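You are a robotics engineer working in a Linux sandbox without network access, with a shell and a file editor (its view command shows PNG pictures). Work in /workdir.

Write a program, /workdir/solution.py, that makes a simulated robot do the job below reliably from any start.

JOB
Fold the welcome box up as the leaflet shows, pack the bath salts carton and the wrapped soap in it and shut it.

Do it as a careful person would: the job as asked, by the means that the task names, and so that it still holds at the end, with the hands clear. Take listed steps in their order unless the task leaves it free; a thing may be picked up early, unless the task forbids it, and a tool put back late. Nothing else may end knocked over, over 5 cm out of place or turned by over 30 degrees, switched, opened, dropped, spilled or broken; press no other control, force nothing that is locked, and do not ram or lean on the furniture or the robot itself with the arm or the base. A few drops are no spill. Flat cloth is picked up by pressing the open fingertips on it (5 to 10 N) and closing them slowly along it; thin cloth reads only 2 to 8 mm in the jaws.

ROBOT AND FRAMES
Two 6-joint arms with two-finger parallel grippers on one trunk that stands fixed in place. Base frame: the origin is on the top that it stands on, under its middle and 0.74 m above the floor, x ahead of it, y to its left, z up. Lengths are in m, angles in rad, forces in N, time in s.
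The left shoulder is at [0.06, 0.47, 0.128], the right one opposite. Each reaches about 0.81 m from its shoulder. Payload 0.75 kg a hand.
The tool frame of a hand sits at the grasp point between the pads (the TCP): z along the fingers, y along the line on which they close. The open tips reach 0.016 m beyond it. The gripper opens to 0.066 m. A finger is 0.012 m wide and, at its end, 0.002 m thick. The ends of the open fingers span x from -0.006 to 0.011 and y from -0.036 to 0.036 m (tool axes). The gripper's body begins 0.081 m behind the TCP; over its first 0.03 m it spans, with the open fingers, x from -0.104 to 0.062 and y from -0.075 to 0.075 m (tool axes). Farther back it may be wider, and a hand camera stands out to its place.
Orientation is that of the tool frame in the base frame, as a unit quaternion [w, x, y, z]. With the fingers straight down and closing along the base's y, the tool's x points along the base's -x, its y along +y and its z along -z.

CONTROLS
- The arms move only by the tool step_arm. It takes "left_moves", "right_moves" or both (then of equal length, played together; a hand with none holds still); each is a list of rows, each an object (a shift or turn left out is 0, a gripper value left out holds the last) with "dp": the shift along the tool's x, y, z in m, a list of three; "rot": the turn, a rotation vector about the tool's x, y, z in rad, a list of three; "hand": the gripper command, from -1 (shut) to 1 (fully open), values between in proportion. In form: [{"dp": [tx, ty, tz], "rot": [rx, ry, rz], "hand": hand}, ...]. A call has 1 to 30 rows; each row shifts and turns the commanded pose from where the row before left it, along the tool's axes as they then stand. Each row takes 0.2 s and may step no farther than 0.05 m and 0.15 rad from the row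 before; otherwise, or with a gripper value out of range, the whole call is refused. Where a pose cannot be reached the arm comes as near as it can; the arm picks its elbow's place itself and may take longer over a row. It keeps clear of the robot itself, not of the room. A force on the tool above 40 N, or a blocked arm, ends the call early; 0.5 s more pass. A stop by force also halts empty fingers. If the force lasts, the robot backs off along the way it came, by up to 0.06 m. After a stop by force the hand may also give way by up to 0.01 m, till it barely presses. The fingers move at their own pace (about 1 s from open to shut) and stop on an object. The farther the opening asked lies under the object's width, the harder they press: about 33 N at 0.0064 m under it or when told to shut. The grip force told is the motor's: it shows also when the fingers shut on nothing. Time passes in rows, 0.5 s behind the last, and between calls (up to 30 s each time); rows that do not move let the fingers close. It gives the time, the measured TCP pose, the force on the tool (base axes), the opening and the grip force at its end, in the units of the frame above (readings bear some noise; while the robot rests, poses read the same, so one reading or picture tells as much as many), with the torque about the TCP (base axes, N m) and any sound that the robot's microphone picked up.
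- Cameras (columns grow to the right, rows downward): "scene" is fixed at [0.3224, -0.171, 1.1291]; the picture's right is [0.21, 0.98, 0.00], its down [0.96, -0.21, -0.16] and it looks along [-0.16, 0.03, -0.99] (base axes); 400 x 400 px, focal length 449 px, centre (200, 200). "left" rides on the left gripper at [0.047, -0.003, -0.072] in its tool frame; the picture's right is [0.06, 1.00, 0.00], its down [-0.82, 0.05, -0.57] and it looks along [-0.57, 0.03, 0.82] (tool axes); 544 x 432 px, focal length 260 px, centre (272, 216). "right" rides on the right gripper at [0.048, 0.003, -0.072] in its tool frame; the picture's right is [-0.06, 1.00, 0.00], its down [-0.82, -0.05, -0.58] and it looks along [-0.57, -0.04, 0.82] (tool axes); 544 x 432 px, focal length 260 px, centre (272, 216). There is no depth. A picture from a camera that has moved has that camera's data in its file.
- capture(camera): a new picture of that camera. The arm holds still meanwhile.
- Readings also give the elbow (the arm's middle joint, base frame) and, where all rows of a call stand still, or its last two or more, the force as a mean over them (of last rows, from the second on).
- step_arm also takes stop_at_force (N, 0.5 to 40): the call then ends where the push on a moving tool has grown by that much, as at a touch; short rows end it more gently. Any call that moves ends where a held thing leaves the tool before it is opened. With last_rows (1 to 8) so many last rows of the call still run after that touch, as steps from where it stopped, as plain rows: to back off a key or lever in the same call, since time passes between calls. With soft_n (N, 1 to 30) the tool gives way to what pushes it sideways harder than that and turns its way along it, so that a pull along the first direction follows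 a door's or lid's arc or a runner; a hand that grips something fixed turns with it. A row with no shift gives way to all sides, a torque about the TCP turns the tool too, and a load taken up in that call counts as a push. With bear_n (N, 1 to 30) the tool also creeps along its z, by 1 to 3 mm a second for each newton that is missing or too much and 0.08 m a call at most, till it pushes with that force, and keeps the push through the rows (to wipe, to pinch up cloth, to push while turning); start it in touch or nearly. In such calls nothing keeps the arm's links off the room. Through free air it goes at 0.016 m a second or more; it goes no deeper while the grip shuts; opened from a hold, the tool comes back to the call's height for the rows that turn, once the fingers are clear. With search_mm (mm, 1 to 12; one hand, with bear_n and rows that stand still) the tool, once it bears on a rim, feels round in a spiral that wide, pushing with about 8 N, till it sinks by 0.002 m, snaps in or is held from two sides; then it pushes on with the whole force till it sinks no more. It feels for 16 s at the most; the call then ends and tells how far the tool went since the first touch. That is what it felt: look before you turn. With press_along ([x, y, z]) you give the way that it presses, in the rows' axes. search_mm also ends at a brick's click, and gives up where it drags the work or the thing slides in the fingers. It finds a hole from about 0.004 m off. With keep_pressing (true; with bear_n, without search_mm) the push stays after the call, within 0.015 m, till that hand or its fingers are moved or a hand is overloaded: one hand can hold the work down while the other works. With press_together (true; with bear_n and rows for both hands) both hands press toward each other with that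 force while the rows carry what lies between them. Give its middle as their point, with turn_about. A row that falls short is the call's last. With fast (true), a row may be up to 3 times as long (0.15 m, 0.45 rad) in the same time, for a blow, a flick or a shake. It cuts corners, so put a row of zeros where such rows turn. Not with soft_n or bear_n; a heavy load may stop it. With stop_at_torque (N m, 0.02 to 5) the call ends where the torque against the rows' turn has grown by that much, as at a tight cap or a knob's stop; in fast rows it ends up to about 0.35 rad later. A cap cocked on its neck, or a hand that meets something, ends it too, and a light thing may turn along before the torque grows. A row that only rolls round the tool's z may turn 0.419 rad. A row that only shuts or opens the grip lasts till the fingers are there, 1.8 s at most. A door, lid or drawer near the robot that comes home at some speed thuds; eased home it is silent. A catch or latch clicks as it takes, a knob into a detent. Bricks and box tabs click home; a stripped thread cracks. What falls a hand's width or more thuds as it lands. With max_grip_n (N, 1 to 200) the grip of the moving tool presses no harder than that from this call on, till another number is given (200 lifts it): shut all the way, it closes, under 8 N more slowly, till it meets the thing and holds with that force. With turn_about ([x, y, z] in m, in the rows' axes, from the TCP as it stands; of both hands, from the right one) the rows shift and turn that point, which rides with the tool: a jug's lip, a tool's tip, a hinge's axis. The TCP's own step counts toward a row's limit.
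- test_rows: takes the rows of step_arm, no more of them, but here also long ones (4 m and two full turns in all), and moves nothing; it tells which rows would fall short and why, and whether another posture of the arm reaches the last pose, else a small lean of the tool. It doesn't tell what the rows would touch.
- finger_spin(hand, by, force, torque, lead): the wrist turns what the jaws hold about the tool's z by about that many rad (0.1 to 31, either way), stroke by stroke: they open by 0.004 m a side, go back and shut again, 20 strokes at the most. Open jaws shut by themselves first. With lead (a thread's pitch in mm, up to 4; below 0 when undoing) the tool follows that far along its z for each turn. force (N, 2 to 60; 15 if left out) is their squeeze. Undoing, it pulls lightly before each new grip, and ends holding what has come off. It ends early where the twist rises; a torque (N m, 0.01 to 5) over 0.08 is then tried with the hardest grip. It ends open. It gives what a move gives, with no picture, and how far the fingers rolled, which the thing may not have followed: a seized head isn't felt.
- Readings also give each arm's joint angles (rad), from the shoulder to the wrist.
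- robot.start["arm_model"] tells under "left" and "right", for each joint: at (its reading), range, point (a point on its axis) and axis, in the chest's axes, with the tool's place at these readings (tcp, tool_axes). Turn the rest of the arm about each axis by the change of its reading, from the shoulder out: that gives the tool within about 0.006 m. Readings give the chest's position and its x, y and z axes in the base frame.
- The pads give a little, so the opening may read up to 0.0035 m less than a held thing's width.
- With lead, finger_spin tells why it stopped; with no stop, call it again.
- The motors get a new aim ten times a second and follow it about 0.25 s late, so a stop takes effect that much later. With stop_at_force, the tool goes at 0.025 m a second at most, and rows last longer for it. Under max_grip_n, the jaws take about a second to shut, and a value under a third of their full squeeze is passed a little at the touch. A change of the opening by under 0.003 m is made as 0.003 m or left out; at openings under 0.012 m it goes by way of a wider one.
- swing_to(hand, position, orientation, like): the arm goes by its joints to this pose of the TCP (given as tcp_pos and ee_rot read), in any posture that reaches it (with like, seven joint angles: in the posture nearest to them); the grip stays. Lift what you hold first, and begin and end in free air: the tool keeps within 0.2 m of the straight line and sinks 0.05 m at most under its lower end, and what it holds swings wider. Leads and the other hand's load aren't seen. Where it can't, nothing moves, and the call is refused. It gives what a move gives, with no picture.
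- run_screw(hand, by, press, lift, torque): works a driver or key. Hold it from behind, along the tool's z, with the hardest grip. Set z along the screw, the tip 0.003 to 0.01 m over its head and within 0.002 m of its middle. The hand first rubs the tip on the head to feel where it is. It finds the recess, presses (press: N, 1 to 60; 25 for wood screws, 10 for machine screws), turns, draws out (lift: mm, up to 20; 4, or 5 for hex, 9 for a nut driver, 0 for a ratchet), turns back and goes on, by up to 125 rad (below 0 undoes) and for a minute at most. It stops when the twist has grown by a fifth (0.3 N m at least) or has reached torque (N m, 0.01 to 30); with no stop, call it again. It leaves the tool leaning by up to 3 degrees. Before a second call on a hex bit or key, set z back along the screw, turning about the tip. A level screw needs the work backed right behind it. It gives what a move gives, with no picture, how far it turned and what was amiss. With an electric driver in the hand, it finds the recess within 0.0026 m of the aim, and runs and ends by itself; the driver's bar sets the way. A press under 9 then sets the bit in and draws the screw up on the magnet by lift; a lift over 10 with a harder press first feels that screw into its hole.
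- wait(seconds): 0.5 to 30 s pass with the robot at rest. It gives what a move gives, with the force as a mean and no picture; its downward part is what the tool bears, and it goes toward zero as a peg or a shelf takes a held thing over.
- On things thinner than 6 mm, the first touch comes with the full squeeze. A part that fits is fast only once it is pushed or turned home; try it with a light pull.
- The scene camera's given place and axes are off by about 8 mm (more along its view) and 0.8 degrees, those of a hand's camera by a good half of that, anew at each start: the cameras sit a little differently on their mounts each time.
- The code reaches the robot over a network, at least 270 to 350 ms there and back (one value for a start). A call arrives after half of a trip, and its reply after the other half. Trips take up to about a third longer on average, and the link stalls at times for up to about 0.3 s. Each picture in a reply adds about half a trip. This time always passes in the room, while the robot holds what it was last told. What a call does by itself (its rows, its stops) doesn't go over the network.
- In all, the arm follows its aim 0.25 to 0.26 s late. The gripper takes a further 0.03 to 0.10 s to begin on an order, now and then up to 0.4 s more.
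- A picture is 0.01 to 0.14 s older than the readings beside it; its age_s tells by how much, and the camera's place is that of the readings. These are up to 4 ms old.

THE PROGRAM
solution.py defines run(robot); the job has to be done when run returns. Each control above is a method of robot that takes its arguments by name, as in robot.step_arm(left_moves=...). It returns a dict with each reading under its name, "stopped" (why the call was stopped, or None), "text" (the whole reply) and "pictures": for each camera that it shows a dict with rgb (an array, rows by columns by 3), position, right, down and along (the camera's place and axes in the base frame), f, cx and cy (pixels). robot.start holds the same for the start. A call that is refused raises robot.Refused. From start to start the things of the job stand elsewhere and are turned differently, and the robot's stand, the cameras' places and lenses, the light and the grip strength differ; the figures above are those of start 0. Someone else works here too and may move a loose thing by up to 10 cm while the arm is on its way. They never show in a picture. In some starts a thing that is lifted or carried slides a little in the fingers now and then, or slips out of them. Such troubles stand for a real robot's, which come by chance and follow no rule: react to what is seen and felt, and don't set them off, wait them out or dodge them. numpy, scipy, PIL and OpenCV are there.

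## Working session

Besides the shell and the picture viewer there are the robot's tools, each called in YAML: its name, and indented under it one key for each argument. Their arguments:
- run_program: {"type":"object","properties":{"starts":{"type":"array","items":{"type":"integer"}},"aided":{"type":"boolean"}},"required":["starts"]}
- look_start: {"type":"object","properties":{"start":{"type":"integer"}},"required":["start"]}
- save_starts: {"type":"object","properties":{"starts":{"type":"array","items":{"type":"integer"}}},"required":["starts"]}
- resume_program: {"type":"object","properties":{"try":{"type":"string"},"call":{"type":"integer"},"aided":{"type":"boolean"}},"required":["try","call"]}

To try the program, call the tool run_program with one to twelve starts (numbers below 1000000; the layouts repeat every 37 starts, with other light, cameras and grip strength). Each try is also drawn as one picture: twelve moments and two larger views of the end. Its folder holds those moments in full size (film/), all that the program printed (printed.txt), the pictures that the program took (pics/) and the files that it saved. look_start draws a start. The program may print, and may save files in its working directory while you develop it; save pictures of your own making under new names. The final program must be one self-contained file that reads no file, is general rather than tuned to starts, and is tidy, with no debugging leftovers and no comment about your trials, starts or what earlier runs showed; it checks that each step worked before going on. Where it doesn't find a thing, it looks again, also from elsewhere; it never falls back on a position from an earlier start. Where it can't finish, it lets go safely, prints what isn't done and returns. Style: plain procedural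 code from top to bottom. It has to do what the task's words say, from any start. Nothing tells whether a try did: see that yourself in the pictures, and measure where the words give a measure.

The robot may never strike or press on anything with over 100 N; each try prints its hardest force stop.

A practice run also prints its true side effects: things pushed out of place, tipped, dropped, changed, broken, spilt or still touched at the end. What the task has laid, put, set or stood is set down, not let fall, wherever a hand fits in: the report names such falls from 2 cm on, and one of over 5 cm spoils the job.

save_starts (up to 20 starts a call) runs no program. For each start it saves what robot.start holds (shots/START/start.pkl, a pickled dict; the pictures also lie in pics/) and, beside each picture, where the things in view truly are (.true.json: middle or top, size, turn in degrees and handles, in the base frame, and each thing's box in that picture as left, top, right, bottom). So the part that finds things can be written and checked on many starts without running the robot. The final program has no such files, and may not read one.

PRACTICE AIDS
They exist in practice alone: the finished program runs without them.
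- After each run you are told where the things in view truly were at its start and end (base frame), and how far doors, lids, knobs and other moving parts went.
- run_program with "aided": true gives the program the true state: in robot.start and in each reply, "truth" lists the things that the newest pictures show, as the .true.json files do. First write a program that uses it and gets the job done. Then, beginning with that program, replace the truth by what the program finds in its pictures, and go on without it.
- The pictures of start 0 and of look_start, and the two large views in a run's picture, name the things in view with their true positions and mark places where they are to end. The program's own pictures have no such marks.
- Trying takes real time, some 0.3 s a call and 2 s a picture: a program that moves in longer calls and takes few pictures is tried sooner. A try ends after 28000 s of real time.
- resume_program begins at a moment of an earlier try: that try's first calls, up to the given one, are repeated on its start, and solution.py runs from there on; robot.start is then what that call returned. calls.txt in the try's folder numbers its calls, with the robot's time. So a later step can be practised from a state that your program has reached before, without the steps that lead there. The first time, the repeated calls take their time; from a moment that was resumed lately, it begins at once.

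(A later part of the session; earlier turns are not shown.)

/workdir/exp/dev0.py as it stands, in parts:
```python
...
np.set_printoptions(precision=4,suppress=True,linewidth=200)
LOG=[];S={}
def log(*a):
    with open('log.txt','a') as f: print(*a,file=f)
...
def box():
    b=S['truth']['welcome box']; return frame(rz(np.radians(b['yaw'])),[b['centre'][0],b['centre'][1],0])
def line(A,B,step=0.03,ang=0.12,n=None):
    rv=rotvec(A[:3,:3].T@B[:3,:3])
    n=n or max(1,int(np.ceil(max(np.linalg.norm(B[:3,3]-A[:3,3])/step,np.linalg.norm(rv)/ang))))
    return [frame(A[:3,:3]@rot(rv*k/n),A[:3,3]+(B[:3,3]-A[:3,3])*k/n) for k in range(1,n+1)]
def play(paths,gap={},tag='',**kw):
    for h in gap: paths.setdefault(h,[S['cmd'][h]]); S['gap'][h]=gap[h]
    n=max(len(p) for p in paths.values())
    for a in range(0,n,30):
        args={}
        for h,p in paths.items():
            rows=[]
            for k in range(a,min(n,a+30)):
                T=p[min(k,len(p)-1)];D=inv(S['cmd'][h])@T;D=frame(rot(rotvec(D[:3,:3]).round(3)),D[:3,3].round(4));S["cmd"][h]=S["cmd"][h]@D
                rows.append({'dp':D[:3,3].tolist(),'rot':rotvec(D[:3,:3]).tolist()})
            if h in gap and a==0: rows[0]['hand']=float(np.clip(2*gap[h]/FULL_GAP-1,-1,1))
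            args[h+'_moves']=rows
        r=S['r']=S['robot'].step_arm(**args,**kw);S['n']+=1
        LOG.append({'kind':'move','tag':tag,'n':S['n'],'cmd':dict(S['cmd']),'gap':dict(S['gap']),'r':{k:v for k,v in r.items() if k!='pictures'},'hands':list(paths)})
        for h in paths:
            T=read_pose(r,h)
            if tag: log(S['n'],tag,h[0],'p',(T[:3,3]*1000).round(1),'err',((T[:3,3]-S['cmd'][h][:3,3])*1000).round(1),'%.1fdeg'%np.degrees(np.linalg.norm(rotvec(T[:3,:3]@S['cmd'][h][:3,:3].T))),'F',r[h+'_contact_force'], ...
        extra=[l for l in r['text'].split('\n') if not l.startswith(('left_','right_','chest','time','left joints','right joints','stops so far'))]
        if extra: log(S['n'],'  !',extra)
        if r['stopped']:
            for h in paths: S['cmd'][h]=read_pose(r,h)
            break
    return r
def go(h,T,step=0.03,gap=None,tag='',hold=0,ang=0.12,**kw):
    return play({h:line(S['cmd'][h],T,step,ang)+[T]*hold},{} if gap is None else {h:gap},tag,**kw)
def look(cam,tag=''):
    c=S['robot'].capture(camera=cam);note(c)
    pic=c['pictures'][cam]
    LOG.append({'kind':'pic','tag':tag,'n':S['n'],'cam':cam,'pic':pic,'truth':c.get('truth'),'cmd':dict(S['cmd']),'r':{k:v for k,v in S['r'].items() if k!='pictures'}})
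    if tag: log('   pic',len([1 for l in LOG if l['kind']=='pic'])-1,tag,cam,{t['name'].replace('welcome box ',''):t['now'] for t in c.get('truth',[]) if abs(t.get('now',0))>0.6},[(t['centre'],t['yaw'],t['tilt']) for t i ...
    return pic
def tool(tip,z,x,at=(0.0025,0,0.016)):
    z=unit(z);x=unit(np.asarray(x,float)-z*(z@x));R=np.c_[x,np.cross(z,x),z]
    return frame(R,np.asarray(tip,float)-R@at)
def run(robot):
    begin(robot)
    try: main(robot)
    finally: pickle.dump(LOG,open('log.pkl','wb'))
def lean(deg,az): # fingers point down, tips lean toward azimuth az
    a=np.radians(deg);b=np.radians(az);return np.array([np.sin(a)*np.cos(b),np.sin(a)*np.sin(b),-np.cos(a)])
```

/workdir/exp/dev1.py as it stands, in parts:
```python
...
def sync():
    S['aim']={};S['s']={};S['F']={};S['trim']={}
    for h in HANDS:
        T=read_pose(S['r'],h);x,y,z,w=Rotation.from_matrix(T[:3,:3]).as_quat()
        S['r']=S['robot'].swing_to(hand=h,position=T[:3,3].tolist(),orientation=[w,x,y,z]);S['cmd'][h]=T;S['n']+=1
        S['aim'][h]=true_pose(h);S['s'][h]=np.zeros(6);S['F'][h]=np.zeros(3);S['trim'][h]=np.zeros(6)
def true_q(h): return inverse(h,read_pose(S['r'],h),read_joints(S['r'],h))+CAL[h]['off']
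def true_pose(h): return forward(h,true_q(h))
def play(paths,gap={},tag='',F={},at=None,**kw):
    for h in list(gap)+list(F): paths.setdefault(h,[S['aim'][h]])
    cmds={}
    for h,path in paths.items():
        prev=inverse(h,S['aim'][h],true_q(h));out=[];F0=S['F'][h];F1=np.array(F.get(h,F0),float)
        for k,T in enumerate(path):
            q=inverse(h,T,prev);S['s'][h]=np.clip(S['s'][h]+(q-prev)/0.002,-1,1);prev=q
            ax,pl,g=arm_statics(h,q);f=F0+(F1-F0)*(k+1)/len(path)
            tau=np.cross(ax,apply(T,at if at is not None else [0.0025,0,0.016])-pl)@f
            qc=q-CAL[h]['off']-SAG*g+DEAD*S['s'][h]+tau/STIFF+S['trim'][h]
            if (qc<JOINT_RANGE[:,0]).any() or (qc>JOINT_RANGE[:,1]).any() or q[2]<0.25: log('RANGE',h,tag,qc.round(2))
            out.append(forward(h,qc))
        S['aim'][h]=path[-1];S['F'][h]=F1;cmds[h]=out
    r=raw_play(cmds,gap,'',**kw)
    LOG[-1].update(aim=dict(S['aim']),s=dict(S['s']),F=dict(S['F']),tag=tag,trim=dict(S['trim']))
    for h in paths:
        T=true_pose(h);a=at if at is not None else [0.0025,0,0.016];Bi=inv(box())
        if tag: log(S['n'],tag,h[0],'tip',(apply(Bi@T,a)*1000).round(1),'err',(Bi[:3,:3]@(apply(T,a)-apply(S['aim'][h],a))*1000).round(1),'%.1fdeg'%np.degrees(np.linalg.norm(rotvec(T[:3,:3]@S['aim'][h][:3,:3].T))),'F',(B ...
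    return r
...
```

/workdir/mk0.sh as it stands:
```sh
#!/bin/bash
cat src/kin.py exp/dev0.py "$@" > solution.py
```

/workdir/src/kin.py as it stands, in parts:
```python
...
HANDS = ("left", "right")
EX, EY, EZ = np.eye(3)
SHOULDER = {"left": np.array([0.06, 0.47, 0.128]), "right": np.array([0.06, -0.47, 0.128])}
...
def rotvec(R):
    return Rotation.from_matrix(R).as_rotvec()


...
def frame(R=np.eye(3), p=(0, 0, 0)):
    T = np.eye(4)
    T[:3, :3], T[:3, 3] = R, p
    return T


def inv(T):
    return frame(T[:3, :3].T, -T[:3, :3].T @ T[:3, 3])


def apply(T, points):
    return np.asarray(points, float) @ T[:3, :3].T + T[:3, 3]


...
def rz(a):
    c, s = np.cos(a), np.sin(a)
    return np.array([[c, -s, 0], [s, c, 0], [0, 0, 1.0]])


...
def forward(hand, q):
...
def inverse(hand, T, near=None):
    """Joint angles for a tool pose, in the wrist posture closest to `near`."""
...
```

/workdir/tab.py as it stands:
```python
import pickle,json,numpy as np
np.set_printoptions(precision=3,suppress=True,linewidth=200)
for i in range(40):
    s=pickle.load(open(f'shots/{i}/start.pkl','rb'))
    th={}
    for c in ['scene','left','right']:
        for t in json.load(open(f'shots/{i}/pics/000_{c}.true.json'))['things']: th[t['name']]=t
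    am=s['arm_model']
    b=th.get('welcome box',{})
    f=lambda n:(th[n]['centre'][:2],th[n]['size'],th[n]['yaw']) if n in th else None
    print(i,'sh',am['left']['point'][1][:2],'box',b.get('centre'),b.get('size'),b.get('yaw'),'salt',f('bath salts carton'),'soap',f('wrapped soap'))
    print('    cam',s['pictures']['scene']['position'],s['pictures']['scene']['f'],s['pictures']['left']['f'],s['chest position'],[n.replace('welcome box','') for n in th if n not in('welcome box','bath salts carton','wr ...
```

View /workdir/runs/013_start12/film.png

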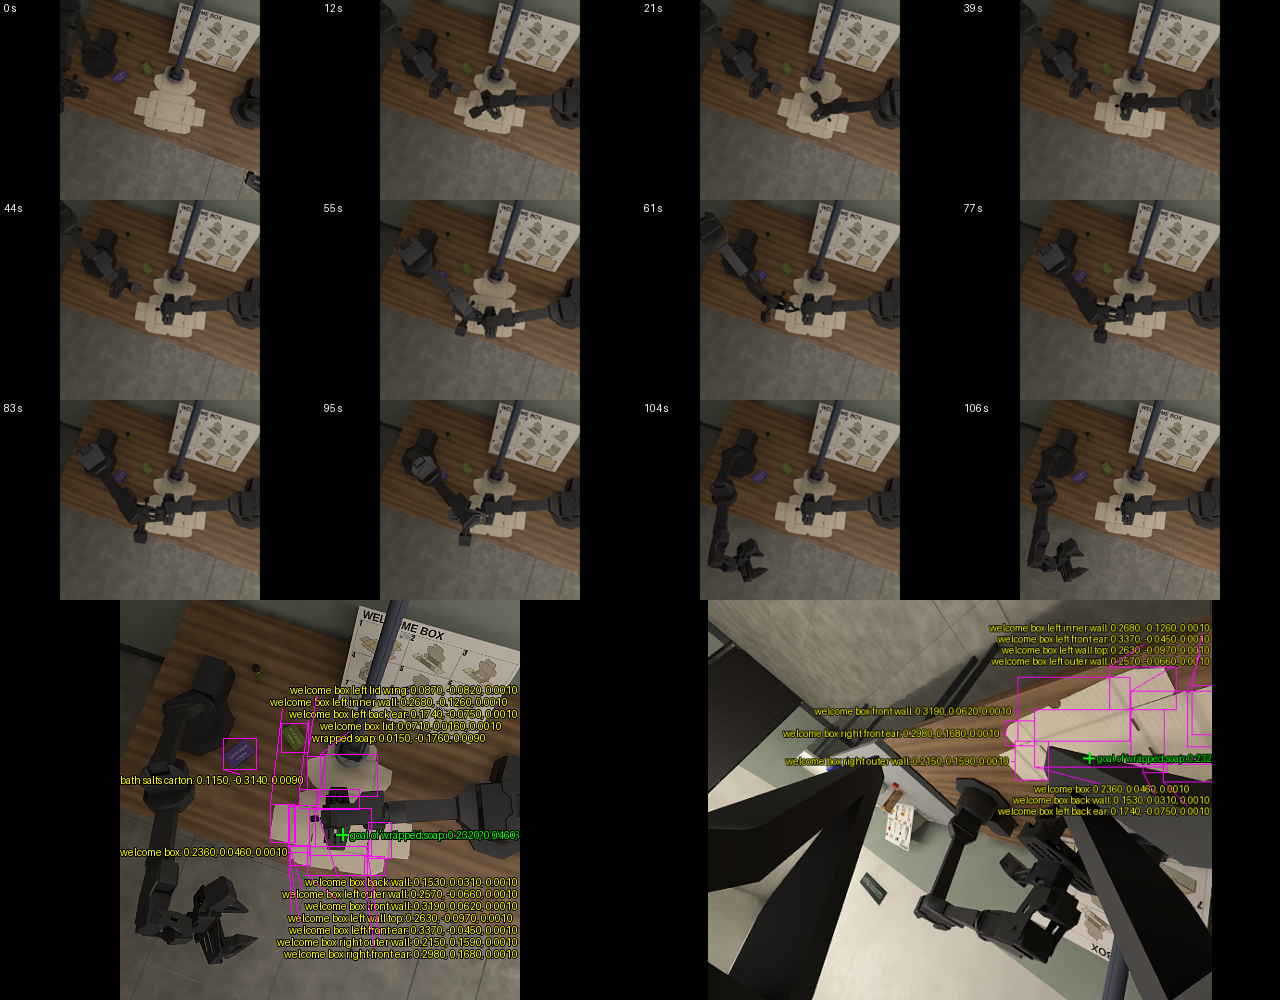

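```bash
cd /workdir && cat shots/12/pics/000_scene.true.json | head -c 2500; echo; python3 tab.py | head -45
```

```text
{"time_s": 0.0, "things": [{"name": "welcome box", "centre": [0.215, 0.034, 0.001], "size": [0.171, 0.112, 0.002], "yaw": 98.0, "tilt": 0, "foot_top_z": [0.0, 0.002], "box": [187, 199, 251, 248]}, {"name": "bath salts carton", "centre": [0.115, -0.314, 0.009], "size": [0.085, 0.05, 0.017], "yaw": -32.0, "tilt": 0, "foot_top_z": [0.0, 0.017], "box": [103, 138, 136, 169]}, {"name": "welcome box inside", "top": [0.212, 0.034, 0.002], "size": [0.132, 0.086], "yaw": 98.0}, {"name": "wrapped soap", "centre": [0.015, -0.176, 0.009], "size": [0.075, 0.048, 0.018], "yaw": -127.0, "tilt": 0, "foot_top_z": [0.0, 0.018], "box": [161, 123, 188, 152]}, {"name": "welcome box left inner wall", "centre": [0.24, -0.14, 0.001], "handles": [[0.243, -0.16, 0.001]], "moves": "turns", "axis": [-0.99, -0.14, 0.0], "pivot": [0.236, -0.112, 0.001], "now": 0.0, "shut_open": [90.0, 0.0], "box": [148, 194, 174, 232]}, {"name": "welcome box left wall top", "centre": [0.236, -0.11, 0.001], "moves": "turns", "axis": [-0.99, -0.14, 0.0], "pivot": [0.235, -0.107, 0.001], "now": 0.0, "shut_open": [90.0, 0.0], "box": [166, 196, 175, 232]}, {"name": "welcome box left outer wall", "centre": [0.231, -0.079, 0.001], "moves": "turns", "axis": [-0.99, -0.14, 0.0], "pivot": [0.227, -0.051, 0.001], "now": -0.0, "shut_open": [90.0, 0.0], "box": [167, 195, 194, 237]}, {"name": "welcome box right inner wall", "centre": [0.191, 0.208, 0.001], "handles": [[0.188, 0.228, 0.001]], "moves": "turns", "axis": [0.99, 0.14, 0.0], "pivot": [0.195, 0.18, 0.001], "now": 0.0, "shut_open": [90.0, 0.0], "box": [266, 215, 291, 254]}, {"name": "welcome box left front ear", "centre": [0.313, -0.061, 0.001], "handles":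 [[0.311, -0.081, 0.001]], "moves": "turns", "axis": [-0.99, -0.14, 0.0], "pivot": [0.311, -0.036, 0.001], "now": -0.0, "shut_open": [90.0, 0.0], "box": [167, 234, 187, 256]}, {"name": "welcome box right front ear", "centre": [0.283, 0.153, 0.001], "handles": [[0.276, 0.171, 0.001]], "moves": "turns", "axis": [0.99, 0.14, 0.0], "pivot": [0.288, 0.129, 0.001], "now": -0.0, "shut_open": [90.0, 0.0], "box": [241, 249, 261, 268]}, {"name": "welcome box left back ear", "centre": [0.148, -0.084, 0.001], "handles": [[0.155, -0.103, 0.001]], "moves": "turns", "axis": [-0.99, -0.14, 0.0], "pivot": [0.143, -0.06, 0.001], "now": 0.0, "shut_open": [90.0, 0.0], "box": [178, 180, 199, 199]}, {"name": "welcome box right wall top", "centre": [0.195, 0.178, 0.001], "moves": "turns", "axis": [0.99, 0.14, 0.0], "pivot": [0.19
0 sh [0.06, 0.47] box [0.183, -0.03, 0.001] [0.171, 0.112, 0.002] 121.0 salt ([0.207, -0.296], [0.085, 0.05, 0.017], -178.0) soap ([0.03, -0.296], [0.075, 0.048, 0.018], -167.0)
    cam [ 0.322 -0.171  1.129] 449.1 260.4 [-0.0001, -0.0, 0.1279] [' inside', ' left inner wall', ' left wall top']
1 sh [0.06, 0.47] box [0.113, -0.15, 0.001] [0.171, 0.112, 0.002] -110.0 salt ([0.101, 0.134], [0.085, 0.05, 0.017], 103.0) soap ([0.412, 0.095], [0.075, 0.048, 0.018], -36.0)
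    cam [-0.058 -0.139  0.997] 446.5 260.4 [-0.0, -0.0, 0.1281] [' inside', ' left lid wing', ' left back ear', ' left inner wall', ' left wall top', ' left outer wall', 'leaflet', 'guest shampoo miniature', ' lid', ' tuck flap', ' back wall', ' right lid wing', ' right back ear']
2 sh [0.06, 0.47] box [0.056, -0.204, 0.001] [0.171, 0.112, 0.002] -58.0 salt ([0.2, 0.104], [0.085, 0.05, 0.017], 129.0) soap ([0.361, 0.076], [0.075, 0.048, 0.018], 6.0)
    cam [-0.045 -0.05   1.136] 252.4 260.4 [-0.0001, -0.0001, 0.1281] [' inside', 'leaflet', 'guest shampoo miniature', ' right inner wall', ' right wall top', ' right back ear', ' right lid wing', ' right outer wall', ' right front ear']
3 sh [0.06, 0.47] box [0.038, -0.194, 0.001] [0.171, 0.112, 0.002] -115.0 salt ([0.212, 0.24], [0.085, 0.05, 0.017], -174.0) soap ([0.324, 0.088], [0.075, 0.048, 0.018], 144.0)
    cam [-0.597 -1.046  1.298] 549.5 260.4 [-0.0, -0.0, 0.1281] [' inside', ' left inner wall', ' left back ear', ' left lid wing', ' left wall top', ' left outer wall', 'leaflet', ' tuck flap', ' lid', ' left front ear', ' right lid wing', ' back wall', ' right back ear']
4 sh [0.06, 0.47] box [0.295, 0.079, 0.001] [0.171, 0.112, 0.002] 103.0 salt ([0.171, -0.272], [0.085, 0.05, 0.017], 99.0) soap ([0.032, -0.105], [0.075, 0.048, 0.018], 119.0)
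    cam [ 0.561 -0.151  1.354] 549.5 260.4 [0.0, 0.0002, 0.128] [' inside', ' front wall', ' left inner wall', ' left front ear', ' left wall top', ' left outer wall', ' back wall', ' left back ear', ' right front ear', ' right outer wall', ' right wall top', ' right back ear', ' left lid wing']
5 sh [0.06, 0.47] box [0.076, -0.2, 0.001] [0.171, 0.112, 0.002] -105.0 salt ([0.246, 0.149], [0.085, 0.05, 0.017], -151.0) soap ([0.343, 0.001], [0.075, 0.048, 0.018], -108.0)
    cam [-0.037  0.033  1.118] 288.7 260.4 [0.0, 0.0001, 0.1281] [' inside', ' right lid wing', ' tuck flap', ' lid', 'guest shampoo miniature', ' right back ear', ' back wall', 'leaflet', ' left lid wing', ' right outer wall', ' right wall top', ' right inner wall', ' left back ear']
6 sh [0.06, 0.47] box [0.126, -0.129, 0.001] [0.171, 0.112, 0.002] -76.0 salt ([0.247, 0.272], [0.085, 0.05, 0.017], 2.0) soap ([0.353, 0.119], [0.075, 0.048, 0.018], -94.0)
    cam [-0.342 -0.911  1.443] 549.5 260.4 [-0.0001, -0.0001, 0.1278] [' inside', 'leaflet', ' right lid wing', ' tuck flap', ' lid', ' left lid wing', ' right back ear', 'guest shampoo miniature', ' back wall', ' left back ear', ' right outer wall', ' right wall top', ' right inner wall']
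7 sh [0.06, 0.47] box [0.226, 0.061, 0.001] [0.171, 0.112, 0.002] 110.0 salt ([0.197, -0.249], [0.085, 0.05, 0.017], -145.0) soap ([0.044, -0.158], [0.075, 0.048, 0.018], -22.0)
    cam [ 0.306 -0.179  0.971] 394.1 260.4 [-0.0002, 0.0002, 0.128] [' inside', ' front wall', ' left front ear', ' left outer wall', ' right front ear', ' left wall top', ' left inner wall', ' right outer wall', ' back wall', ' right wall top', ' left back ear', ' right inner wall', ' right back ear']
8 sh [0.06, 0.47] box [0.133, -0.23, 0.001] [0.171, 0.112, 0.002] -61.0 salt ([0.155, 0.139], [0.085, 0.05, 0.017], -76.0) soap ([0.292, 0.096], [0.075, 0.048, 0.018], -1.0)
    cam [-0.332  0.619  1.24 ] 436.2 260.4 [0.0, -0.0, 0.1279] [' inside', ' right inner wall', ' right wall top', ' right outer wall', ' right back ear', 'guest shampoo miniature', ' right front ear', ' right lid wing', ' back wall', ' front wall', ' lid', 'leaflet', ' tuck flap']
9 sh [0.06, 0.47] box [0.236, 0.016, 0.001] [0.171, 0.112, 0.002] 90.0 salt ([0.262, -0.17], [0.085, 0.05, 0.017], -15.0) soap ([0.053, -0.134], [0.075, 0.048, 0.018], 11.0)
    cam [ 0.374 -0.115  1.012] 368.4 260.4 [0.0, 0.0001, 0.128] [' inside', ' front wall', ' right front ear', ' left front ear', ' right outer wall', ' left outer wall', ' right wall top', ' left wall top', ' back wall', ' right inner wall', ' left inner wall', ' right back ear', ' left back ear']
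10 sh [0.06, 0.47] box [0.158, -0.121, 0.001] [0.171, 0.112, 0.002] -127.0 salt ([0.195, 0.097], [0.085, 0.05, 0.017], -86.0) soap ([0.298, 0.106], [0.075, 0.048, 0.018], 136.0)
    cam [-0.528  0.645  0.784] 549.5 260.4 [-0.0001, -0.0002, 0.128] [' inside', ' left inner wall', ' left wall top', 'leaflet', ' left outer wall', ' left back ear', ' left front ear', ' left lid wing', 'guest shampoo miniature', ' lid', ' back wall', ' tuck flap', ' right lid wing']
11 sh [0.06, 0.47] box [0.079, -0.207, 0.001] [0.171, 0.112, 0.002] -118.0 salt ([0.186, 0.243], [0.085, 0.05, 0.017], -24.0) soap ([0.348, 0.073], [0.075, 0.048, 0.018], 5.0)
    cam [-0.189  0.135  1.366] 549.5 260.4 [0.0001, -0.0, 0.128] [' inside', 'guest shampoo miniature', ' left inner wall', ' tuck flap', 'leaflet', ' left lid wing', ' lid', ' left wall top', ' left back ear', ' left outer wall', ' back wall', ' right lid wing', ' right back ear']
12 sh [0.06, 0.47] box [0.215, 0.034, 0.001] [0.171, 0.112, 0.002] 98.0 salt ([0.115, -0.314], [0.085, 0.05, 0.017], -32.0) soap ([0.015, -0.176], [0.075, 0.048, 0.018], -127.0)
    cam [0.321 0.007 1.097] 373.9 260.4 [-0.0001, -0.0, 0.1282] [' inside', ' left inner wall', ' left wall top', ' left outer wall', ' right inner wall', ' left front ear', ' right front ear', ' left back ear', ' right wall top']
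13 sh [0.06, 0.47] box [0.163, 0.022, 0.001] [0.171, 0.112, 0.002] 56.0 salt ([0.217, -0.2], [0.085, 0.05, 0.017], -29.0) soap ([0.106, -0.209], [0.075, 0.048, 0.018], 151.0)
    cam [ 0.399 -0.189  1.038] 379.6 260.4 [-0.0, 0.0001, 0.128] [' inside', ' front wall', ' right front ear', ' left front ear', ' right outer wall', ' right wall top', ' right inner wall', ' left outer wall', ' back wall', ' left wall top', ' left inner wall', ' left back ear', ' lid']
14 sh [0.06, 0.47] box [0.102, -0.184, 0.001] [0.171, 0.112, 0.002] -65.0 salt ([0.196, 0.146], [0.085, 0.05, 0.017], 87.0) soap ([0.293, 0.124], [0.075, 0.048, 0.018], 3.0)
    cam [-0.206 -0.478  0.777] 460.7 260.4 [-0.0001, -0.0001, 0.1281] [' inside', 'leaflet', ' tuck flap', ' left lid wing', ' lid', ' right lid wing', ' right back ear', ' left back ear', ' right inner wall', ' back wall', 'guest shampoo miniature', ' right wall top', ' right outer wall']
15 sh [0.06, 0.47] box [0.226, 0.029, 0.001] [0.171, 0.112, 0.002] 79.0 salt ([0.13, -0.264], [0.085, 0.05, 0.017], 49.0) soap ([0.008, -0.21], [0.075, 0.048, 0.018], 26.0)
    cam [0.441 0.251 1.356] 524.7 260.4 [0.0001, -0.0001, 0.128] [' inside', ' front wall', ' right front ear', ' left front ear', ' right outer wall', ' left outer wall', ' back wall', ' right wall top', ' left wall top', ' right inner wall', ' right back ear', ' left back ear', ' left inner wall']
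16 sh [0.06, 0.47] box [0.174, 0.097, 0.001] [0.171, 0.112, 0.002] 111.0 salt ([0.026, -0.135], [0.085, 0.05, 0.017], 132.0) soap ([0.109, -0.328], [0.075, 0.048, 0.018], 90.0)
    cam [0.553 1.14  1.218] 549.5 260.4 [-0.0, 0.0001, 0.1278] [' inside', ' left front ear', ' front wall', ' left outer wall', ' left wall top', ' left inner wall', ' right front ear', ' left back ear', ' back wall', ' right outer wall', ' right wall top', ' right back ear', ' right inner wall']
17 sh [0.06, 0.47] box [0.21, 0.074, 0.001] [0.171, 0.112, 0.002] 77.0 salt ([0.189, -0.228], [0.085, 0.05, 0.017], -24.0) soap ([0.049, -0.148], [0.075, 0.048, 0.018], -16.0)
    cam [ 0.339 -0.041  0.977] 423.2 260.4 [0.0001, -0.0001, 0.1281] [' inside', ' right front ear', ' front wall', ' right outer wall', ' right wall top', ' left front ear', ' right inner wall', ' left outer wall', ' right back ear', ' left inner wall', ' back wall', ' left wall top', ' left back ear']
18 sh [0.06, 0.47] box [0.071, -0.152, 0.001] [0.171, 0.112, 0.002] -96.0 salt ([0.16, 0.084], [0.085, 0.05, 0.017], 109.0) soap ([0.387, 0.046], [0.075, 0.048, 0.018], 29.0)
    cam [-0.037 -0.273  1.094] 438.0 260.4 [-0.0001, 0.0001, 0.1281] [' inside', 'guest shampoo miniature', 'leaflet', ' right lid wing', ' tuck flap', ' lid', ' right back ear', ' back wall', ' right inner wall', ' right wall top', ' right outer wall', ' left lid wing']
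19 sh [0.06, 0.47] box [0.198, 0.174, 0.001] [0.171, 0.112, 0.002] 119.0 salt ([0.239, -0.264], [0.085, 0.05, 0.017], 85.0) soap ([0.151, -0.193], [0.075, 0.048, 0.018], 14.0)
    cam [ 0.409 -0.006  1.047] 440.7 260.4 [0.0001, 0.0001, 0.1278] [' inside', ' left inner wall', ' left wall top', ' left front ear', ' left outer wall', ' front wall', ' left back ear', ' left lid wing', ' right front ear', ' back wall', ' right outer wall', ' right back ear', ' lid']
20 sh [0.06, 0.47] box [0.102, -0.21, 0.001] [0.171, 0.112, 0.002] -125.0 salt ([0.132, 0.279], [0.085, 0.05, 0.017], -4.0) soap ([0.287, 0.087], [0.075, 0.048, 0.018], -176.0)
    cam [-0.052 -0.132  1.072] 368.6 260.4 [-0.0001, -0.0, 0.1281] [' inside', 'leaflet', ' left inner wall', ' left wall top', ' left outer wall', ' left back ear', ' lid', ' tuck flap', ' left lid wing', ' left front ear', ' back wall', ' right lid wing', ' right back ear']
21 sh [0.06, 0.47] box [0.067, -0.164, 0.001] [0.171, 0.112, 0.002] -119.0 salt ([0.151, 0.249], [0.085, 0.05, 0.017], 121.0) soap ([0.328, 0.15], [0.075, 0.048, 0.018], -42.0)
    cam [-0.264  0.328  0.92 ] 430.5 260.4 [-0.0001, -0.0001, 0.1281] [' inside', ' left lid wing', 'guest shampoo miniature', ' tuck flap', ' lid', ' left back ear', ' left inner wall', 'leaflet', ' left wall top', ' back wall', ' left outer wall', ' right lid wing', ' right back ear']
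22 sh [0.06, 0.47] box [0.115, -0.241, 0.001] [0.171, 0.112, 0.002] -124.0 salt ([0.392, 0.039], [0.085, 0.05, 0.017], 99.0) soap ([-0.004, 0.192], [0.075, 0.048, 0.018], -33.0)Exception ignored on flushing sys.stdout:
BrokenPipeError: [Errno 32] Broken pipe
```

```bash
cd /workdir
python3 - <<'EOF'
s=open('/workdir/exp/dev0.py').read()
s=s.replace("""        if extra: log(S['n'],'  !',extra)
""","""        if extra: log(S['n'],'  !',extra)
        if 'out of reach' in r['text'] or r['stopped']: raise Abort()
""").replace("LOG=[];S={}","LOG=[];S={}\nclass Abort(Exception): pass").replace("""    try: main(robot)
""","""    try: main(robot)
    except Abort: log('ABORT');see('abort',['left','right','scene'])
""")
open('/workdir/exp/dev0.py','w').write(s)
s=open('/workdir/exp/dev1.py').read()
s=s.replace("log('RANGE',h,tag,qc.round(2))","log('RANGE',h,tag,qc.round(2));raise Abort()")
open('/workdir/exp/dev1.py','w').write(s)
EOF
cat > exp/dev2.py <<'EOF'
TN={'front':'front wall','back':'back wall','lid':'lid','tuck':'tuck flap'}
for s_,n_ in (('+','right'),('-','left')):
    TN.update({'front ear'+s_:n_+' front ear','back ear'+s_:n_+' back ear','wing'+s_:n_+' lid wing','outer'+s_:n_+' outer wall','rim'+s_:n_+' wall top','inner'+s_:n_+' inner wall'})
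def angles(): return {k:S['truth'][v]['now'] for k,v in TN.items() if v in S['truth']}
def see(tag,cams=('left','right')):
    seen=set()
    for c in cams: look(c);S['n']+=1;LOG[-1]['tag']=tag;seen|={t['name'].replace('welcome box ','') for t in LOG[-1]['truth']}
    b=S['truth']['welcome box']
    log(S['n'],' see',len([1 for l in LOG if l['kind']=='pic'])-1,tag,' '.join('%s=%.0f'%(k,v) for k,v in angles().items() if abs(v)>1 and TN[k] in seen),b['centre'],b['yaw'],b['tilt'])
def side(h): return np.sign(apply(inv(box()),SHOULDER[h])[0])
def jline(h,T):
    a=inverse(h,S['aim'][h],true_q(h));b=inverse(h,T)
    n=int(max(abs(b-a).max()/0.07,np.linalg.norm(T[:3,3]-S['aim'][h][:3,3])/0.03,np.linalg.norm(rotvec(T[:3,:3].T@S['aim'][h][:3,:3]))/0.1))+1
    return [forward(h,a+(b-a)*k/n) for k in range(1,n+1)]
def fly(h,T,gap=None): return play({h:jline(h,T)},{} if gap is None else {h:gap})
def up(T,dz): return frame(p=[0,0,dz])@T
def home(h):
    s=side(h)
    if S['aim'][h][2,3]<0.11: go(h,up(S['aim'][h],0.12-S['aim'][h][2,3]))
    fly(h,box()@tool([s*0.2,-0.03,0.13],lean(10,90+s*90),np.array([s,0,0.])),0.066)
def hold_pose(h,spot,z,ln=30):
    s=side(h);return tool([spot[0],spot[1],z],lean(ln,90+s*90),np.array([s,0,0.]),at=HOLD)
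HOLD=(0.0085,0,0.016)
def hold(h,spot,ln=30,F=6,z=0.0016):
    B=box();fly(h,B@hold_pose(h,spot,0.09,ln),0.002);go(h,B@hold_pose(h,spot,z+0.005,ln),0.02);go(h,B@hold_pose(h,spot,z,ln),0.002);go(h,B@hold_pose(h,spot,z,ln),F=[0,0,-F],at=HOLD,tag='hold')
def unhold(h):
    go(h,up(S['aim'][h],0.004),0.002,F=[0,0,0]);go(h,up(S['aim'][h],0.09),0.02)
def drag(Bt,spot=0.125):
    B=box();G={h:hold_pose(h,[side(h)*spot,0],0.0016,20) for h in HANDS}
    for h in HANDS: hold(h,[side(h)*spot,0],20,3)
    play({h:[T@G[h] for T in line(B,Bt,0.008,0.05)] for h in HANDS})
    play({h:line(S['aim'][h],up(S['aim'][h],0.006),0.002) for h in HANDS},F={h:[0,0,0] for h in HANDS})
    play({h:line(S['aim'][h],up(S['aim'][h],0.1)) for h in HANDS});see('dragged')
def peel(h,pivot,out,xdir,width,tilts,squeeze=0.0025,press=8,release=True):
    B=box();out=np.array(out,float)
    y=np.cross(-EZ,xdir);s=np.sign(y@out)
    def P(tilt,z,half=0.033):
        a=np.radians(tilt);zz=-EZ*np.cos(a)+out*np.sin(a)
        return B@tool(np.array([pivot[0],pivot[1],z])-0.002*out,zz,np.array(xdir,float),at=(0.0025,-s*(half+0.002),0.016))
    half=width/2;at=(0.0025,-s*half,0.016)
    fly(h,P(-1.5,0.08,half),min(0.066,width+0.008));go(h,P(-1.5,0.006,half),0.015,at=at);go(h,P(-1.5,0.0016,half),0.002,at=at)
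    go(h,P(-1.5,0.0016,half),F=[0,0,-press],at=at,tag='press')
    go(h,P(-1.5,0.0016,half),gap=width-squeeze+0.0008,hold=3,at=at,tag='shut');t0=-1.5
    for t in tilts:
        play({h:[P(a,0.0016,half) for a in np.linspace(t0,t,int((t-t0)/2.5)+2)[1:]]},at=at,tag='roll');t0=t;see('roll%d'%t,[h])
    if release:
        go(h,P(t,0.006,half),0.002,gap=min(0.066,width+0.008),hold=2,F=[0,0,0],at=at);go(h,P(t,0.006,half)@frame(p=[0,0,-0.01]),0.01);go(h,P(0,0.08,half),0.01)
def sd(a): return np.sin(np.radians(a))
def cd(a): return np.cos(np.radians(a))
EOF
cat > exp/e10.py <<'EOF'
def main(robot):
    sync()
    home('left');home('right')
    drag(frame(rz(np.radians(60)),[0.27,0.05,0]));home('right')
    h='left'
    peel(h,[0.05,-0.053],[0,-1,0],[1,0,0],0.0598,[20,42]);see('peeled',[h])
    B=box();L=0.0568
    def C(t,dz=0,dy=0):
        d=0.013
        y,z=(L*cd(t),max(0.004,L*sd(t)-d)) if t<=90 else ((L-d)*cd(t),(L-d)*sd(t))
        return B@tool([0.055,-0.056-y-0.001+dy,z+dz],lean(15,180),EX,at=(0.0025,0.033,0.016))
    fly(h,C(15,0.07,-0.004),0.066)
    hold('right',[-0.075,0],40,7)
    go(h,C(15,0.002,-0.004),0.01);go(h,C(15,0.001),0.002,tag='c0')
    t0=15
    for t in (30,60,90,110):
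        play({h:[C(a) for a in np.arange(t0+5,t+1,5)]},tag='carry',at=(0.0025,0.033,0.016));t0=t;see('c%d'%t,[h])
    play({h:[C(a) for a in (100,90,80,75)]});go(h,C(75,0.06));see('rel');unhold('right');home('right');home('left');see('end')
EOF
./mk0.sh src/model.py exp/dev1.py exp/dev2.py exp/e10.py
```

```text
(no output)
```

run_program:
  starts: [12]
  aided: true

```text
start 12: the program ran to its end; ended at 92 s after 56 calls; force stops 0; side effects: none; picture: runs/014_start12/film.png
truly, at the start (base frame, m): welcome box middle [0.215, 0.034, 0.001], turned 98.0 degrees; bath salts carton middle [0.115, -0.314, 0.009], turned -32.0 degrees; welcome box inside top [0.212, 0.034, 0.002], turned 98.0 degrees; wrapped soap middle [0.015, -0.176, 0.009], turned -127.0 degrees; welcome box left inner wall middle [0.24, -0.14, 0.001], turned to 0.0 degrees (shut 90.0, open 0.0); welcome box left wall top middle [0.236, -0.11, 0.001], turned to 0.0 degrees (shut 90.0, open 0.0); welcome box left outer wall middle [0.231, -0.079, 0.001], turned to -0.0 degrees (shut 90.0, open 0.0); welcome box right inner wall middle [0.191, 0.208, 0.001], turned to 0.0 degrees (shut 90.0, open 0.0); welcome box left front ear middle [0.313, -0.061, 0.001], turned to -0.0 degrees (shut 90.0, open 0.0); welcome box right front ear middle [0.283, 0.153, 0.001], turned to -0.0 degrees (shut 90.0, open 0.0); welcome box left back ear middle [0.148, -0.084, 0.001], turned to 0.0 degrees (shut 90.0, open 0.0); welcome box right wall top middle [0.195, 0.178, 0.001], turned to 0.0 degrees (shut 90.0, open 0.0)
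truly, at the end (base frame, m): welcome box middle [0.261, 0.052, 0.001], turned 67.0 degrees; bath salts carton middle [0.115, -0.314, 0.009], turned -32.0 degrees; welcome box inside top [0.257, 0.054, 0.002], turned 67.0 degrees; wrapped soap middle [0.015, -0.176, 0.009], turned -127.0 degrees; welcome box right inner wall middle [0.328, 0.214, 0.001], turned to -0.0 degrees (shut 90.0, open 0.0); welcome box left inner wall middle [0.193, -0.11, 0.001], turned to -0.0 degrees (shut 90.0, open 0.0); welcome box right wall top middle [0.316, 0.186, 0.001], turned to 0.7 degrees (shut 90.0, open 0.0); welcome box left wall top middle [0.205, -0.082, 0.001], turned to 0.6 degrees (shut 90.0, open 0.0); welcome box right outer wall middle [0.304, 0.158, 0.001], turned to -0.0 degrees (shut 90.0, open 0.0); welcome box left outer wall middle [0.217, -0.053, 0.001], turned to 0.1 degrees (shut 90.0, open 0.0); welcome box left front ear middle [0.296, -0.079, 0.001], turned to 0.2 degrees (shut 90.0, open 0.0); welcome box right front ear middle [0.379, 0.12, 0.001], turned to 0.1 degrees (shut 90.0, open 0.0); welcome box right back ear middle [0.225, 0.184, 0.001], turned to 0.0 degrees (shut 90.0, open 0.0); welcome box left back ear middle [0.142, -0.016, 0.001], turned to 0.0 degrees (shut 90.0, open 0.0); welcome box front wall middle [0.338, 0.02, 0.001], turned to 0.7 degrees (shut 90.0, open 0.0); welcome box right lid wing middle [0.142, 0.209, 0.001], turned to 0.1 degrees (shut 90.0, open 0.0)
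truly, parts that move: welcome box left inner wall turns from 90 (shut) to 0 (open) degrees: 0 at the start, 0 to 0 on the way, -0 at the end; welcome box left wall top turns from 90 (shut) to 0 (open) degrees: 0 at the start, 0 to 0.8 on the way, 0.6 at the end; welcome box left outer wall turns from 90 (shut) to 0 (open) degrees: -0 at the start, -0.1 to 0.1 on the way, 0.1 at the end; welcome box right inner wall turns from 90 (shut) to 0 (open) degrees: 0 at the start, 0 to 0 on the way, -0 at the end; welcome box left front ear turns from 90 (shut) to 0 (open) degrees: -0 at the start, -0 to 0.2 on the way, 0.2 at the end; welcome box right front ear turns from 90 (shut) to 0 (open) degrees: -0 at the start, -0 to 0.1 on the way, 0.1 at the end; welcome box left back ear turns from 90 (shut) to 0 (open) degrees: 0 at the start, 0 to 0.1 on the way, 0 at the end; welcome box right wall top turns from 90 (shut) to 0 (open) degrees: 0 at the start, 0 to 0.9 on the way, 0.7 at the end
```

```bash
cd /workdir && cat > lg.sh <<'EOF'
#!/bin/bash
d=$(ls -d runs/* | tail -1); echo $d; cut -c1-230 $d/log.txt | head -${1:-70}; tail -5 $d/printed.txt
EOF
chmod +x lg.sh; ./lg.sh
```

```text
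runs/014_start12
8 hold l tip [126.    2.8   1.5] err [ 1.   2.8 -0.1] 0.4deg F [ 4.  1. 17.] gap 1.8 0.0
12 hold r tip [-127.1    2.7    1.9] err [-2.1  2.7  0.3] 0.4deg F [-6.  3. 15.] gap 3.0 0.1
17  see 1 dragged  [0.262, 0.05, 0.001] 67.0 0
22 press l tip [ 50.4 -52.1   0.8] err [ 0.4  0.9 -0.8] 0.5deg F [-1. -1. 18.] gap 66.0 0.0
23 shut l tip [ 50.5 -50.1   1. ] err [ 0.5  2.8 -0.6] 0.7deg F [ 2.  5. 18.] gap 61.6 12.2
24 roll l tip [ 50.4 -49.2   1.2] err [ 0.4  3.7 -1.1] 0.6deg F [-2. -2. 11.] gap 57.3 0.2
25  see 2 roll20  [0.262, 0.05, 0.001] 67.0 0
26 roll l tip [ 49.9 -49.    1.5] err [-0.1  3.5 -1.5] 0.7deg F [-2. -1.  8.] gap 56.8 0.0
27  see 3 roll42  [0.262, 0.05, 0.001] 67.0 0
31  see 4 peeled  [0.261, 0.052, 0.001] 67.0 0
36 hold r tip [-75.3   0.5   2.3] err [-0.3  0.5  0.7] 0.2deg F [-2.  1. 15.] gap 1.8 0.1
38 c0 l tip [ 56.7 -78.6   2.4] err [ 1.7  0.3 -2.6] 0.5deg F [-2. -5.  1.] gap 65.5 0.1
39 carry l tip [  55.6 -104.5   11.1] err [ 0.6  1.7 -4.3] 0.5deg F [-3. -4. -2.] gap 65.5 0.1
40  see 5 c30  [0.261, 0.053, 0.001] 68.0 0
41 carry l tip [ 54.3 -86.   31.4] err [ 1.7  0.7 -4.8] 0.7deg F [-2. -4. -1.] gap 65.5 0.0
42  see 6 c60  [0.261, 0.053, 0.001] 68.0 0
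43 carry l tip [ 54.7 -56.4  39.9] err [ 1.7  2.  -3.9] 0.6deg F [-2. -4. -0.] gap 65.5 0.1
44  see 7 c90  [0.261, 0.053, 0.001] 68.0 0
45 carry l tip [ 54.2 -42.4  38.3] err [ 0.9  1.  -2.8] 0.4deg F [-2. -4. -1.] gap 65.5 0.1
46  see 8 c110  [0.261, 0.053, 0.001] 68.0 0
50  see 10 rel  [0.261, 0.053, 0.001] 68.0 0
56  see 12 end  [0.261, 0.052, 0.001] 67.0 0
```

```bash
cd /workdir && cat > exp/e11.py <<'EOF'
def trial(h,pivot,out,xdir,width,t0,squeeze,press):
    B=box();out=np.array(out,float)
    y=np.cross(-EZ,xdir);s=np.sign(y@out)
    def P(tilt,z,half=0.033):
        a=np.radians(tilt);zz=-EZ*np.cos(a)+out*np.sin(a)
        return B@tool(np.array([pivot[0],pivot[1],z])-0.002*out,zz,np.array(xdir,float),at=(0.0025,-s*(half+0.002),0.016))
    half=width/2;at=(0.0025,-s*half,0.016)
    go(h,P(t0,0.012),0.015,at=at,gap=0.066,hold=2);go(h,P(t0,0.0016),0.002,at=at)
    r=go(h,P(t0,0.0016),F=[0,0,-press],at=at);T=inv(B)@true_pose(h);o='t0 %.1f sq %.1f F %d: tilt %.1f tip %s Fz %.0f'%(t0,squeeze*1000,press,np.degrees(T[:3,2]@out),(apply(T,[0.0025,-s*0.033,0.016])*1000).round(1),r[h+'_contact_force'][2])
    r=go(h,P(t0,0.0016,half),gap=width-squeeze+0.0008,hold=3,at=at);o+=' | %.1f %.1fN'%(r[h+'_finger_gap']*1000,r[h+'_grasp_force'])
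    for t in (3,19):
        r=play({h:[P(a,0.0016,half) for a in np.linspace(t0,t,int((t-t0)/2.5)+2)[1:]]},at=at);t0=t;o+=' | %.1f %.1fN'%(r[h+'_finger_gap']*1000,r[h+'_grasp_force'])
    look(h);log(o,angles()['front'])
    go(h,P(t,0.01,half),0.003,gap=0.066,hold=2,F=[0,0,0],at=at);go(h,P(0,0.03),0.01);look(h)
def main(robot):
    sync()
    home('left');home('right')
    h='left'
    fly(h,box()@tool([0.05,-0.08,0.05],-EZ,EX))
    for press in (2,7):
        for t0 in (-2.8,-2,-1.2,-0.4):
            for sq in (0.0015,0.003,0.0045):
                trial(h,[0.05,-0.053],[0,-1,0],[1,0,0],0.0598,t0,sq,press)
EOF
./mk0.sh src/model.py exp/dev1.py exp/dev2.py exp/e11.py
```

```text
(no output)
```

run_program:
  starts: [12]
  aided: true

```text
start 12: the program ran to its end; ended at 375 s after 245 calls; force stops 0; side effects: none; picture: runs/015_start12/film.png
truly, at the start (base frame, m): welcome box middle [0.215, 0.034, 0.001], turned 98.0 degrees; bath salts carton middle [0.115, -0.314, 0.009], turned -32.0 degrees; welcome box inside top [0.212, 0.034, 0.002], turned 98.0 degrees; wrapped soap middle [0.015, -0.176, 0.009], turned -127.0 degrees; welcome box left inner wall middle [0.24, -0.14, 0.001], turned to 0.0 degrees (shut 90.0, open 0.0); welcome box left wall top middle [0.236, -0.11, 0.001], turned to 0.0 degrees (shut 90.0, open 0.0); welcome box left outer wall middle [0.231, -0.079, 0.001], turned to -0.0 degrees (shut 90.0, open 0.0); welcome box right inner wall middle [0.191, 0.208, 0.001], turned to 0.0 degrees (shut 90.0, open 0.0); welcome box left front ear middle [0.313, -0.061, 0.001], turned to -0.0 degrees (shut 90.0, open 0.0); welcome box right front ear middle [0.283, 0.153, 0.001], turned to -0.0 degrees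 (shut 90.0, open 0.0); welcome box left back ear middle [0.148, -0.084, 0.001], turned to 0.0 degrees (shut 90.0, open 0.0); welcome box right wall top middle [0.195, 0.178, 0.001], turned to 0.0 degrees (shut 90.0, open 0.0)
truly, at the end (base frame, m): welcome box middle [0.152, 0.049, 0.001], turned 109.0 degrees; bath salts carton middle [0.115, -0.314, 0.009], turned -32.0 degrees; welcome box inside top [0.148, 0.048, 0.002], turned 109.0 degrees; wrapped soap middle [0.012, -0.179, 0.009], turned -123.0 degrees; welcome box front wall middle [0.231, 0.076, 0.001], turned to 0.1 degrees (shut 90.0, open 0.0); welcome box right front ear middle [0.196, 0.178, 0.001], turned to 0.1 degrees (shut 90.0, open 0.0); welcome box right outer wall middle [0.115, 0.158, 0.001], turned to 0.0 degrees (shut 90.0, open 0.0); welcome box right wall top middle [0.105, 0.187, 0.001], turned to 0.0 degrees (shut 90.0, open 0.0); welcome box left front ear middle [0.265, -0.027, 0.001], turned to 0.4 degrees (shut 90.0, open 0.0); welcome box left inner wall middle [0.208, -0.117, 0.001], turned to -0.0 degrees (shut 90.0, open 0.0); welcome box right inner wall middle [0.096, 0.216, 0.001], turned to 0.0 degrees (shut 90.0, open 0.0); welcome box left wall top middle [0.198, -0.088, 0.001], turned to -0.0 degrees (shut 90.0, open 0.0); welcome box back wall middle [0.071, 0.022, 0.001], turned to -0.0 degrees (shut 90.0, open 0.0); welcome box left outer wall middle [0.188, -0.059, 0.001], turned to 0.0 degrees (shut 90.0, open 0.0); welcome box right back ear middle [0.039, 0.125, 0.001], turned to 0.1 degrees (shut 90.0, open 0.0); welcome box left back ear middle [0.107, -0.079, 0.001], turned to 0.3 degrees (shut 90.0, open 0.0)
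truly, parts that move: welcome box left inner wall turns from 90 (shut) to 0 (open) degrees: 0 at the start, 0 to 0 on the way, -0 at the end; welcome box left wall top turns from 90 (shut) to 0 (open) degrees: 0 at the start, 0 to 0 on the way, -0 at the end; welcome box left outer wall turns from 90 (shut) to 0 (open) degrees: -0 at the start, -0 to 0.3 on the way, 0 at the end; welcome box right inner wall turns from 90 (shut) to 0 (open) degrees: 0 at the start, 0 to 0 on the way, 0 at the end; welcome box left front ear turns from 90 (shut) to 0 (open) degrees: -0 at the start, -0 to 0.4 on the way, 0.4 at the end; welcome box right front ear turns from 90 (shut) to 0 (open) degrees: -0 at the start, -0 to 0.2 on the way, 0.1 at the end; welcome box left back ear turns from 90 (shut) to 0 (open) degrees: 0 at the start, 0 to 0.3 on the way, 0.3 at the end; welcome box right wall top turns from 90 (shut) to 0 (open) degrees: 0 at the start, 0 to 0 on the way, 0 at the end
```

```bash
cd /workdir && ./lg.sh
```

```text
runs/015_start12
t0 -2.8 sq 1.5 F 2: tilt -2.8 tip [ 51.5 -52.3   2.3] Fz 12 | 59.8 0.6N | 59.3 0.0N | 59.1 0.0N 0.1
t0 -2.8 sq 3.0 F 2: tilt -2.7 tip [ 51.4 -52.2   2.6] Fz 10 | 58.2 0.9N | 57.5 0.2N | 57.5 0.2N 0.0
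t0 -2.8 sq 4.5 F 2: tilt -2.6 tip [ 51.  -52.5   2.4] Fz 14 | 56.8 0.9N | 56.1 0.1N | 56.1 0.0N 0.0
t0 -2.0 sq 1.5 F 2: tilt -2.2 tip [ 51.6 -52.9   2.1] Fz 11 | 58.4 0.0N | 58.4 0.1N | 58.2 0.0N 0.0
t0 -2.0 sq 3.0 F 2: tilt -2.1 tip [ 51.5 -52.3   1.8] Fz 14 | 58.0 1.5N | 57.5 0.1N | 57.5 0.1N 0.1
t0 -2.0 sq 4.5 F 2: tilt -2.2 tip [ 52.1 -52.1   2.2] Fz 9 | 56.1 0.0N | 56.1 0.0N | 56.4 0.1N 0.1
t0 -1.2 sq 1.5 F 2: tilt -1.5 tip [ 50.7 -51.8   1.6] Fz 11 | 60.5 4.5N | 60.5 4.3N | 58.9 0.0N 0.5
t0 -1.2 sq 3.0 F 2: tilt -1.6 tip [ 51.6 -52.5   1.4] Fz 14 | 59.6 4.1N | 59.1 3.6N | 58.0 0.0N 0.3
t0 -1.2 sq 4.5 F 2: tilt -1.7 tip [ 50.8 -51.9   1.4] Fz 11 | 57.0 3.2N | 57.0 3.0N | 55.9 0.1N 0.0
t0 -0.4 sq 1.5 F 2: tilt -0.8 tip [ 51.3 -52.6   1.7] Fz 10 | 58.9 0.0N | 58.9 0.0N | 58.9 0.1N 0.1
t0 -0.4 sq 3.0 F 2: tilt -0.9 tip [ 51.1 -51.8   1.4] Fz 12 | 59.8 6.7N | 58.0 0.4N | 57.5 0.1N 0.0
t0 -0.4 sq 4.5 F 2: tilt -0.9 tip [ 51.6 -52.6   1.5] Fz 11 | 57.5 5.4N | 55.7 0.0N | 55.4 0.1N 0.1
t0 -2.8 sq 1.5 F 7: tilt -3.0 tip [ 51.2 -52.8   2.9] Fz 20 | 59.8 0.4N | 59.1 0.0N | 59.1 0.1N 0.1
t0 -2.8 sq 3.0 F 7: tilt -2.9 tip [ 50.9 -52.4   2.7] Fz 18 | 57.7 0.5N | 57.0 0.1N | 56.8 0.0N 0.0
t0 -2.8 sq 4.5 F 7: tilt -2.8 tip [ 51.1 -52.3   2.5] Fz 22 | 56.8 0.7N | 55.9 0.1N | 55.7 0.1N 0.1
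t0 -2.0 sq 1.5 F 7: tilt -2.0 tip [ 50.4 -52.8   1.7] Fz 20 | 60.3 2.1N | 59.1 0.1N | 58.4 0.0N 0.2
t0 -2.0 sq 3.0 F 7: tilt -2.1 tip [ 50.9 -51.9   2. ] Fz 18 | 57.5 0.0N | 57.3 0.0N | 56.8 0.0N 0.4
t0 -2.0 sq 4.5 F 7: tilt -2.0 tip [ 51.1 -53.    2. ] Fz 19 | 57.5 3.7N | 55.9 0.2N | 55.2 0.0N 0.1
t0 -1.2 sq 1.5 F 7: tilt -1.7 tip [ 51.9 -52.4   1.4] Fz 20 | 59.8 2.2N | 58.9 0.0N | 58.2 0.0N 1.2
t0 -1.2 sq 3.0 F 7: tilt -1.6 tip [ 51.4 -52.6   1.7] Fz 17 | 59.1 3.5N | 59.1 3.0N | 57.3 0.0N 0.0
t0 -1.2 sq 4.5 F 7: tilt -1.6 tip [ 51.6 -52.4   1.6] Fz 20 | 59.1 9.2N | 55.9 0.1N | 55.2 0.0N 1.0
t0 -0.4 sq 1.5 F 7: tilt -0.9 tip [ 51.1 -52.9   1.7] Fz 17 | 60.0 2.8N | 58.9 0.1N | 58.2 0.1N 0.8
t0 -0.4 sq 3.0 F 7: tilt -1.0 tip [ 51.2 -52.1   1.6] Fz 18 | 60.0 6.2N | 60.0 5.8N | 57.3 0.1N 0.0
t0 -0.4 sq 4.5 F 7: tilt -0.8 tip [ 51.4 -52.    1.6] Fz 20 | 59.3 9.0N | 58.7 7.0N | 55.7 0.0N 0.0
```

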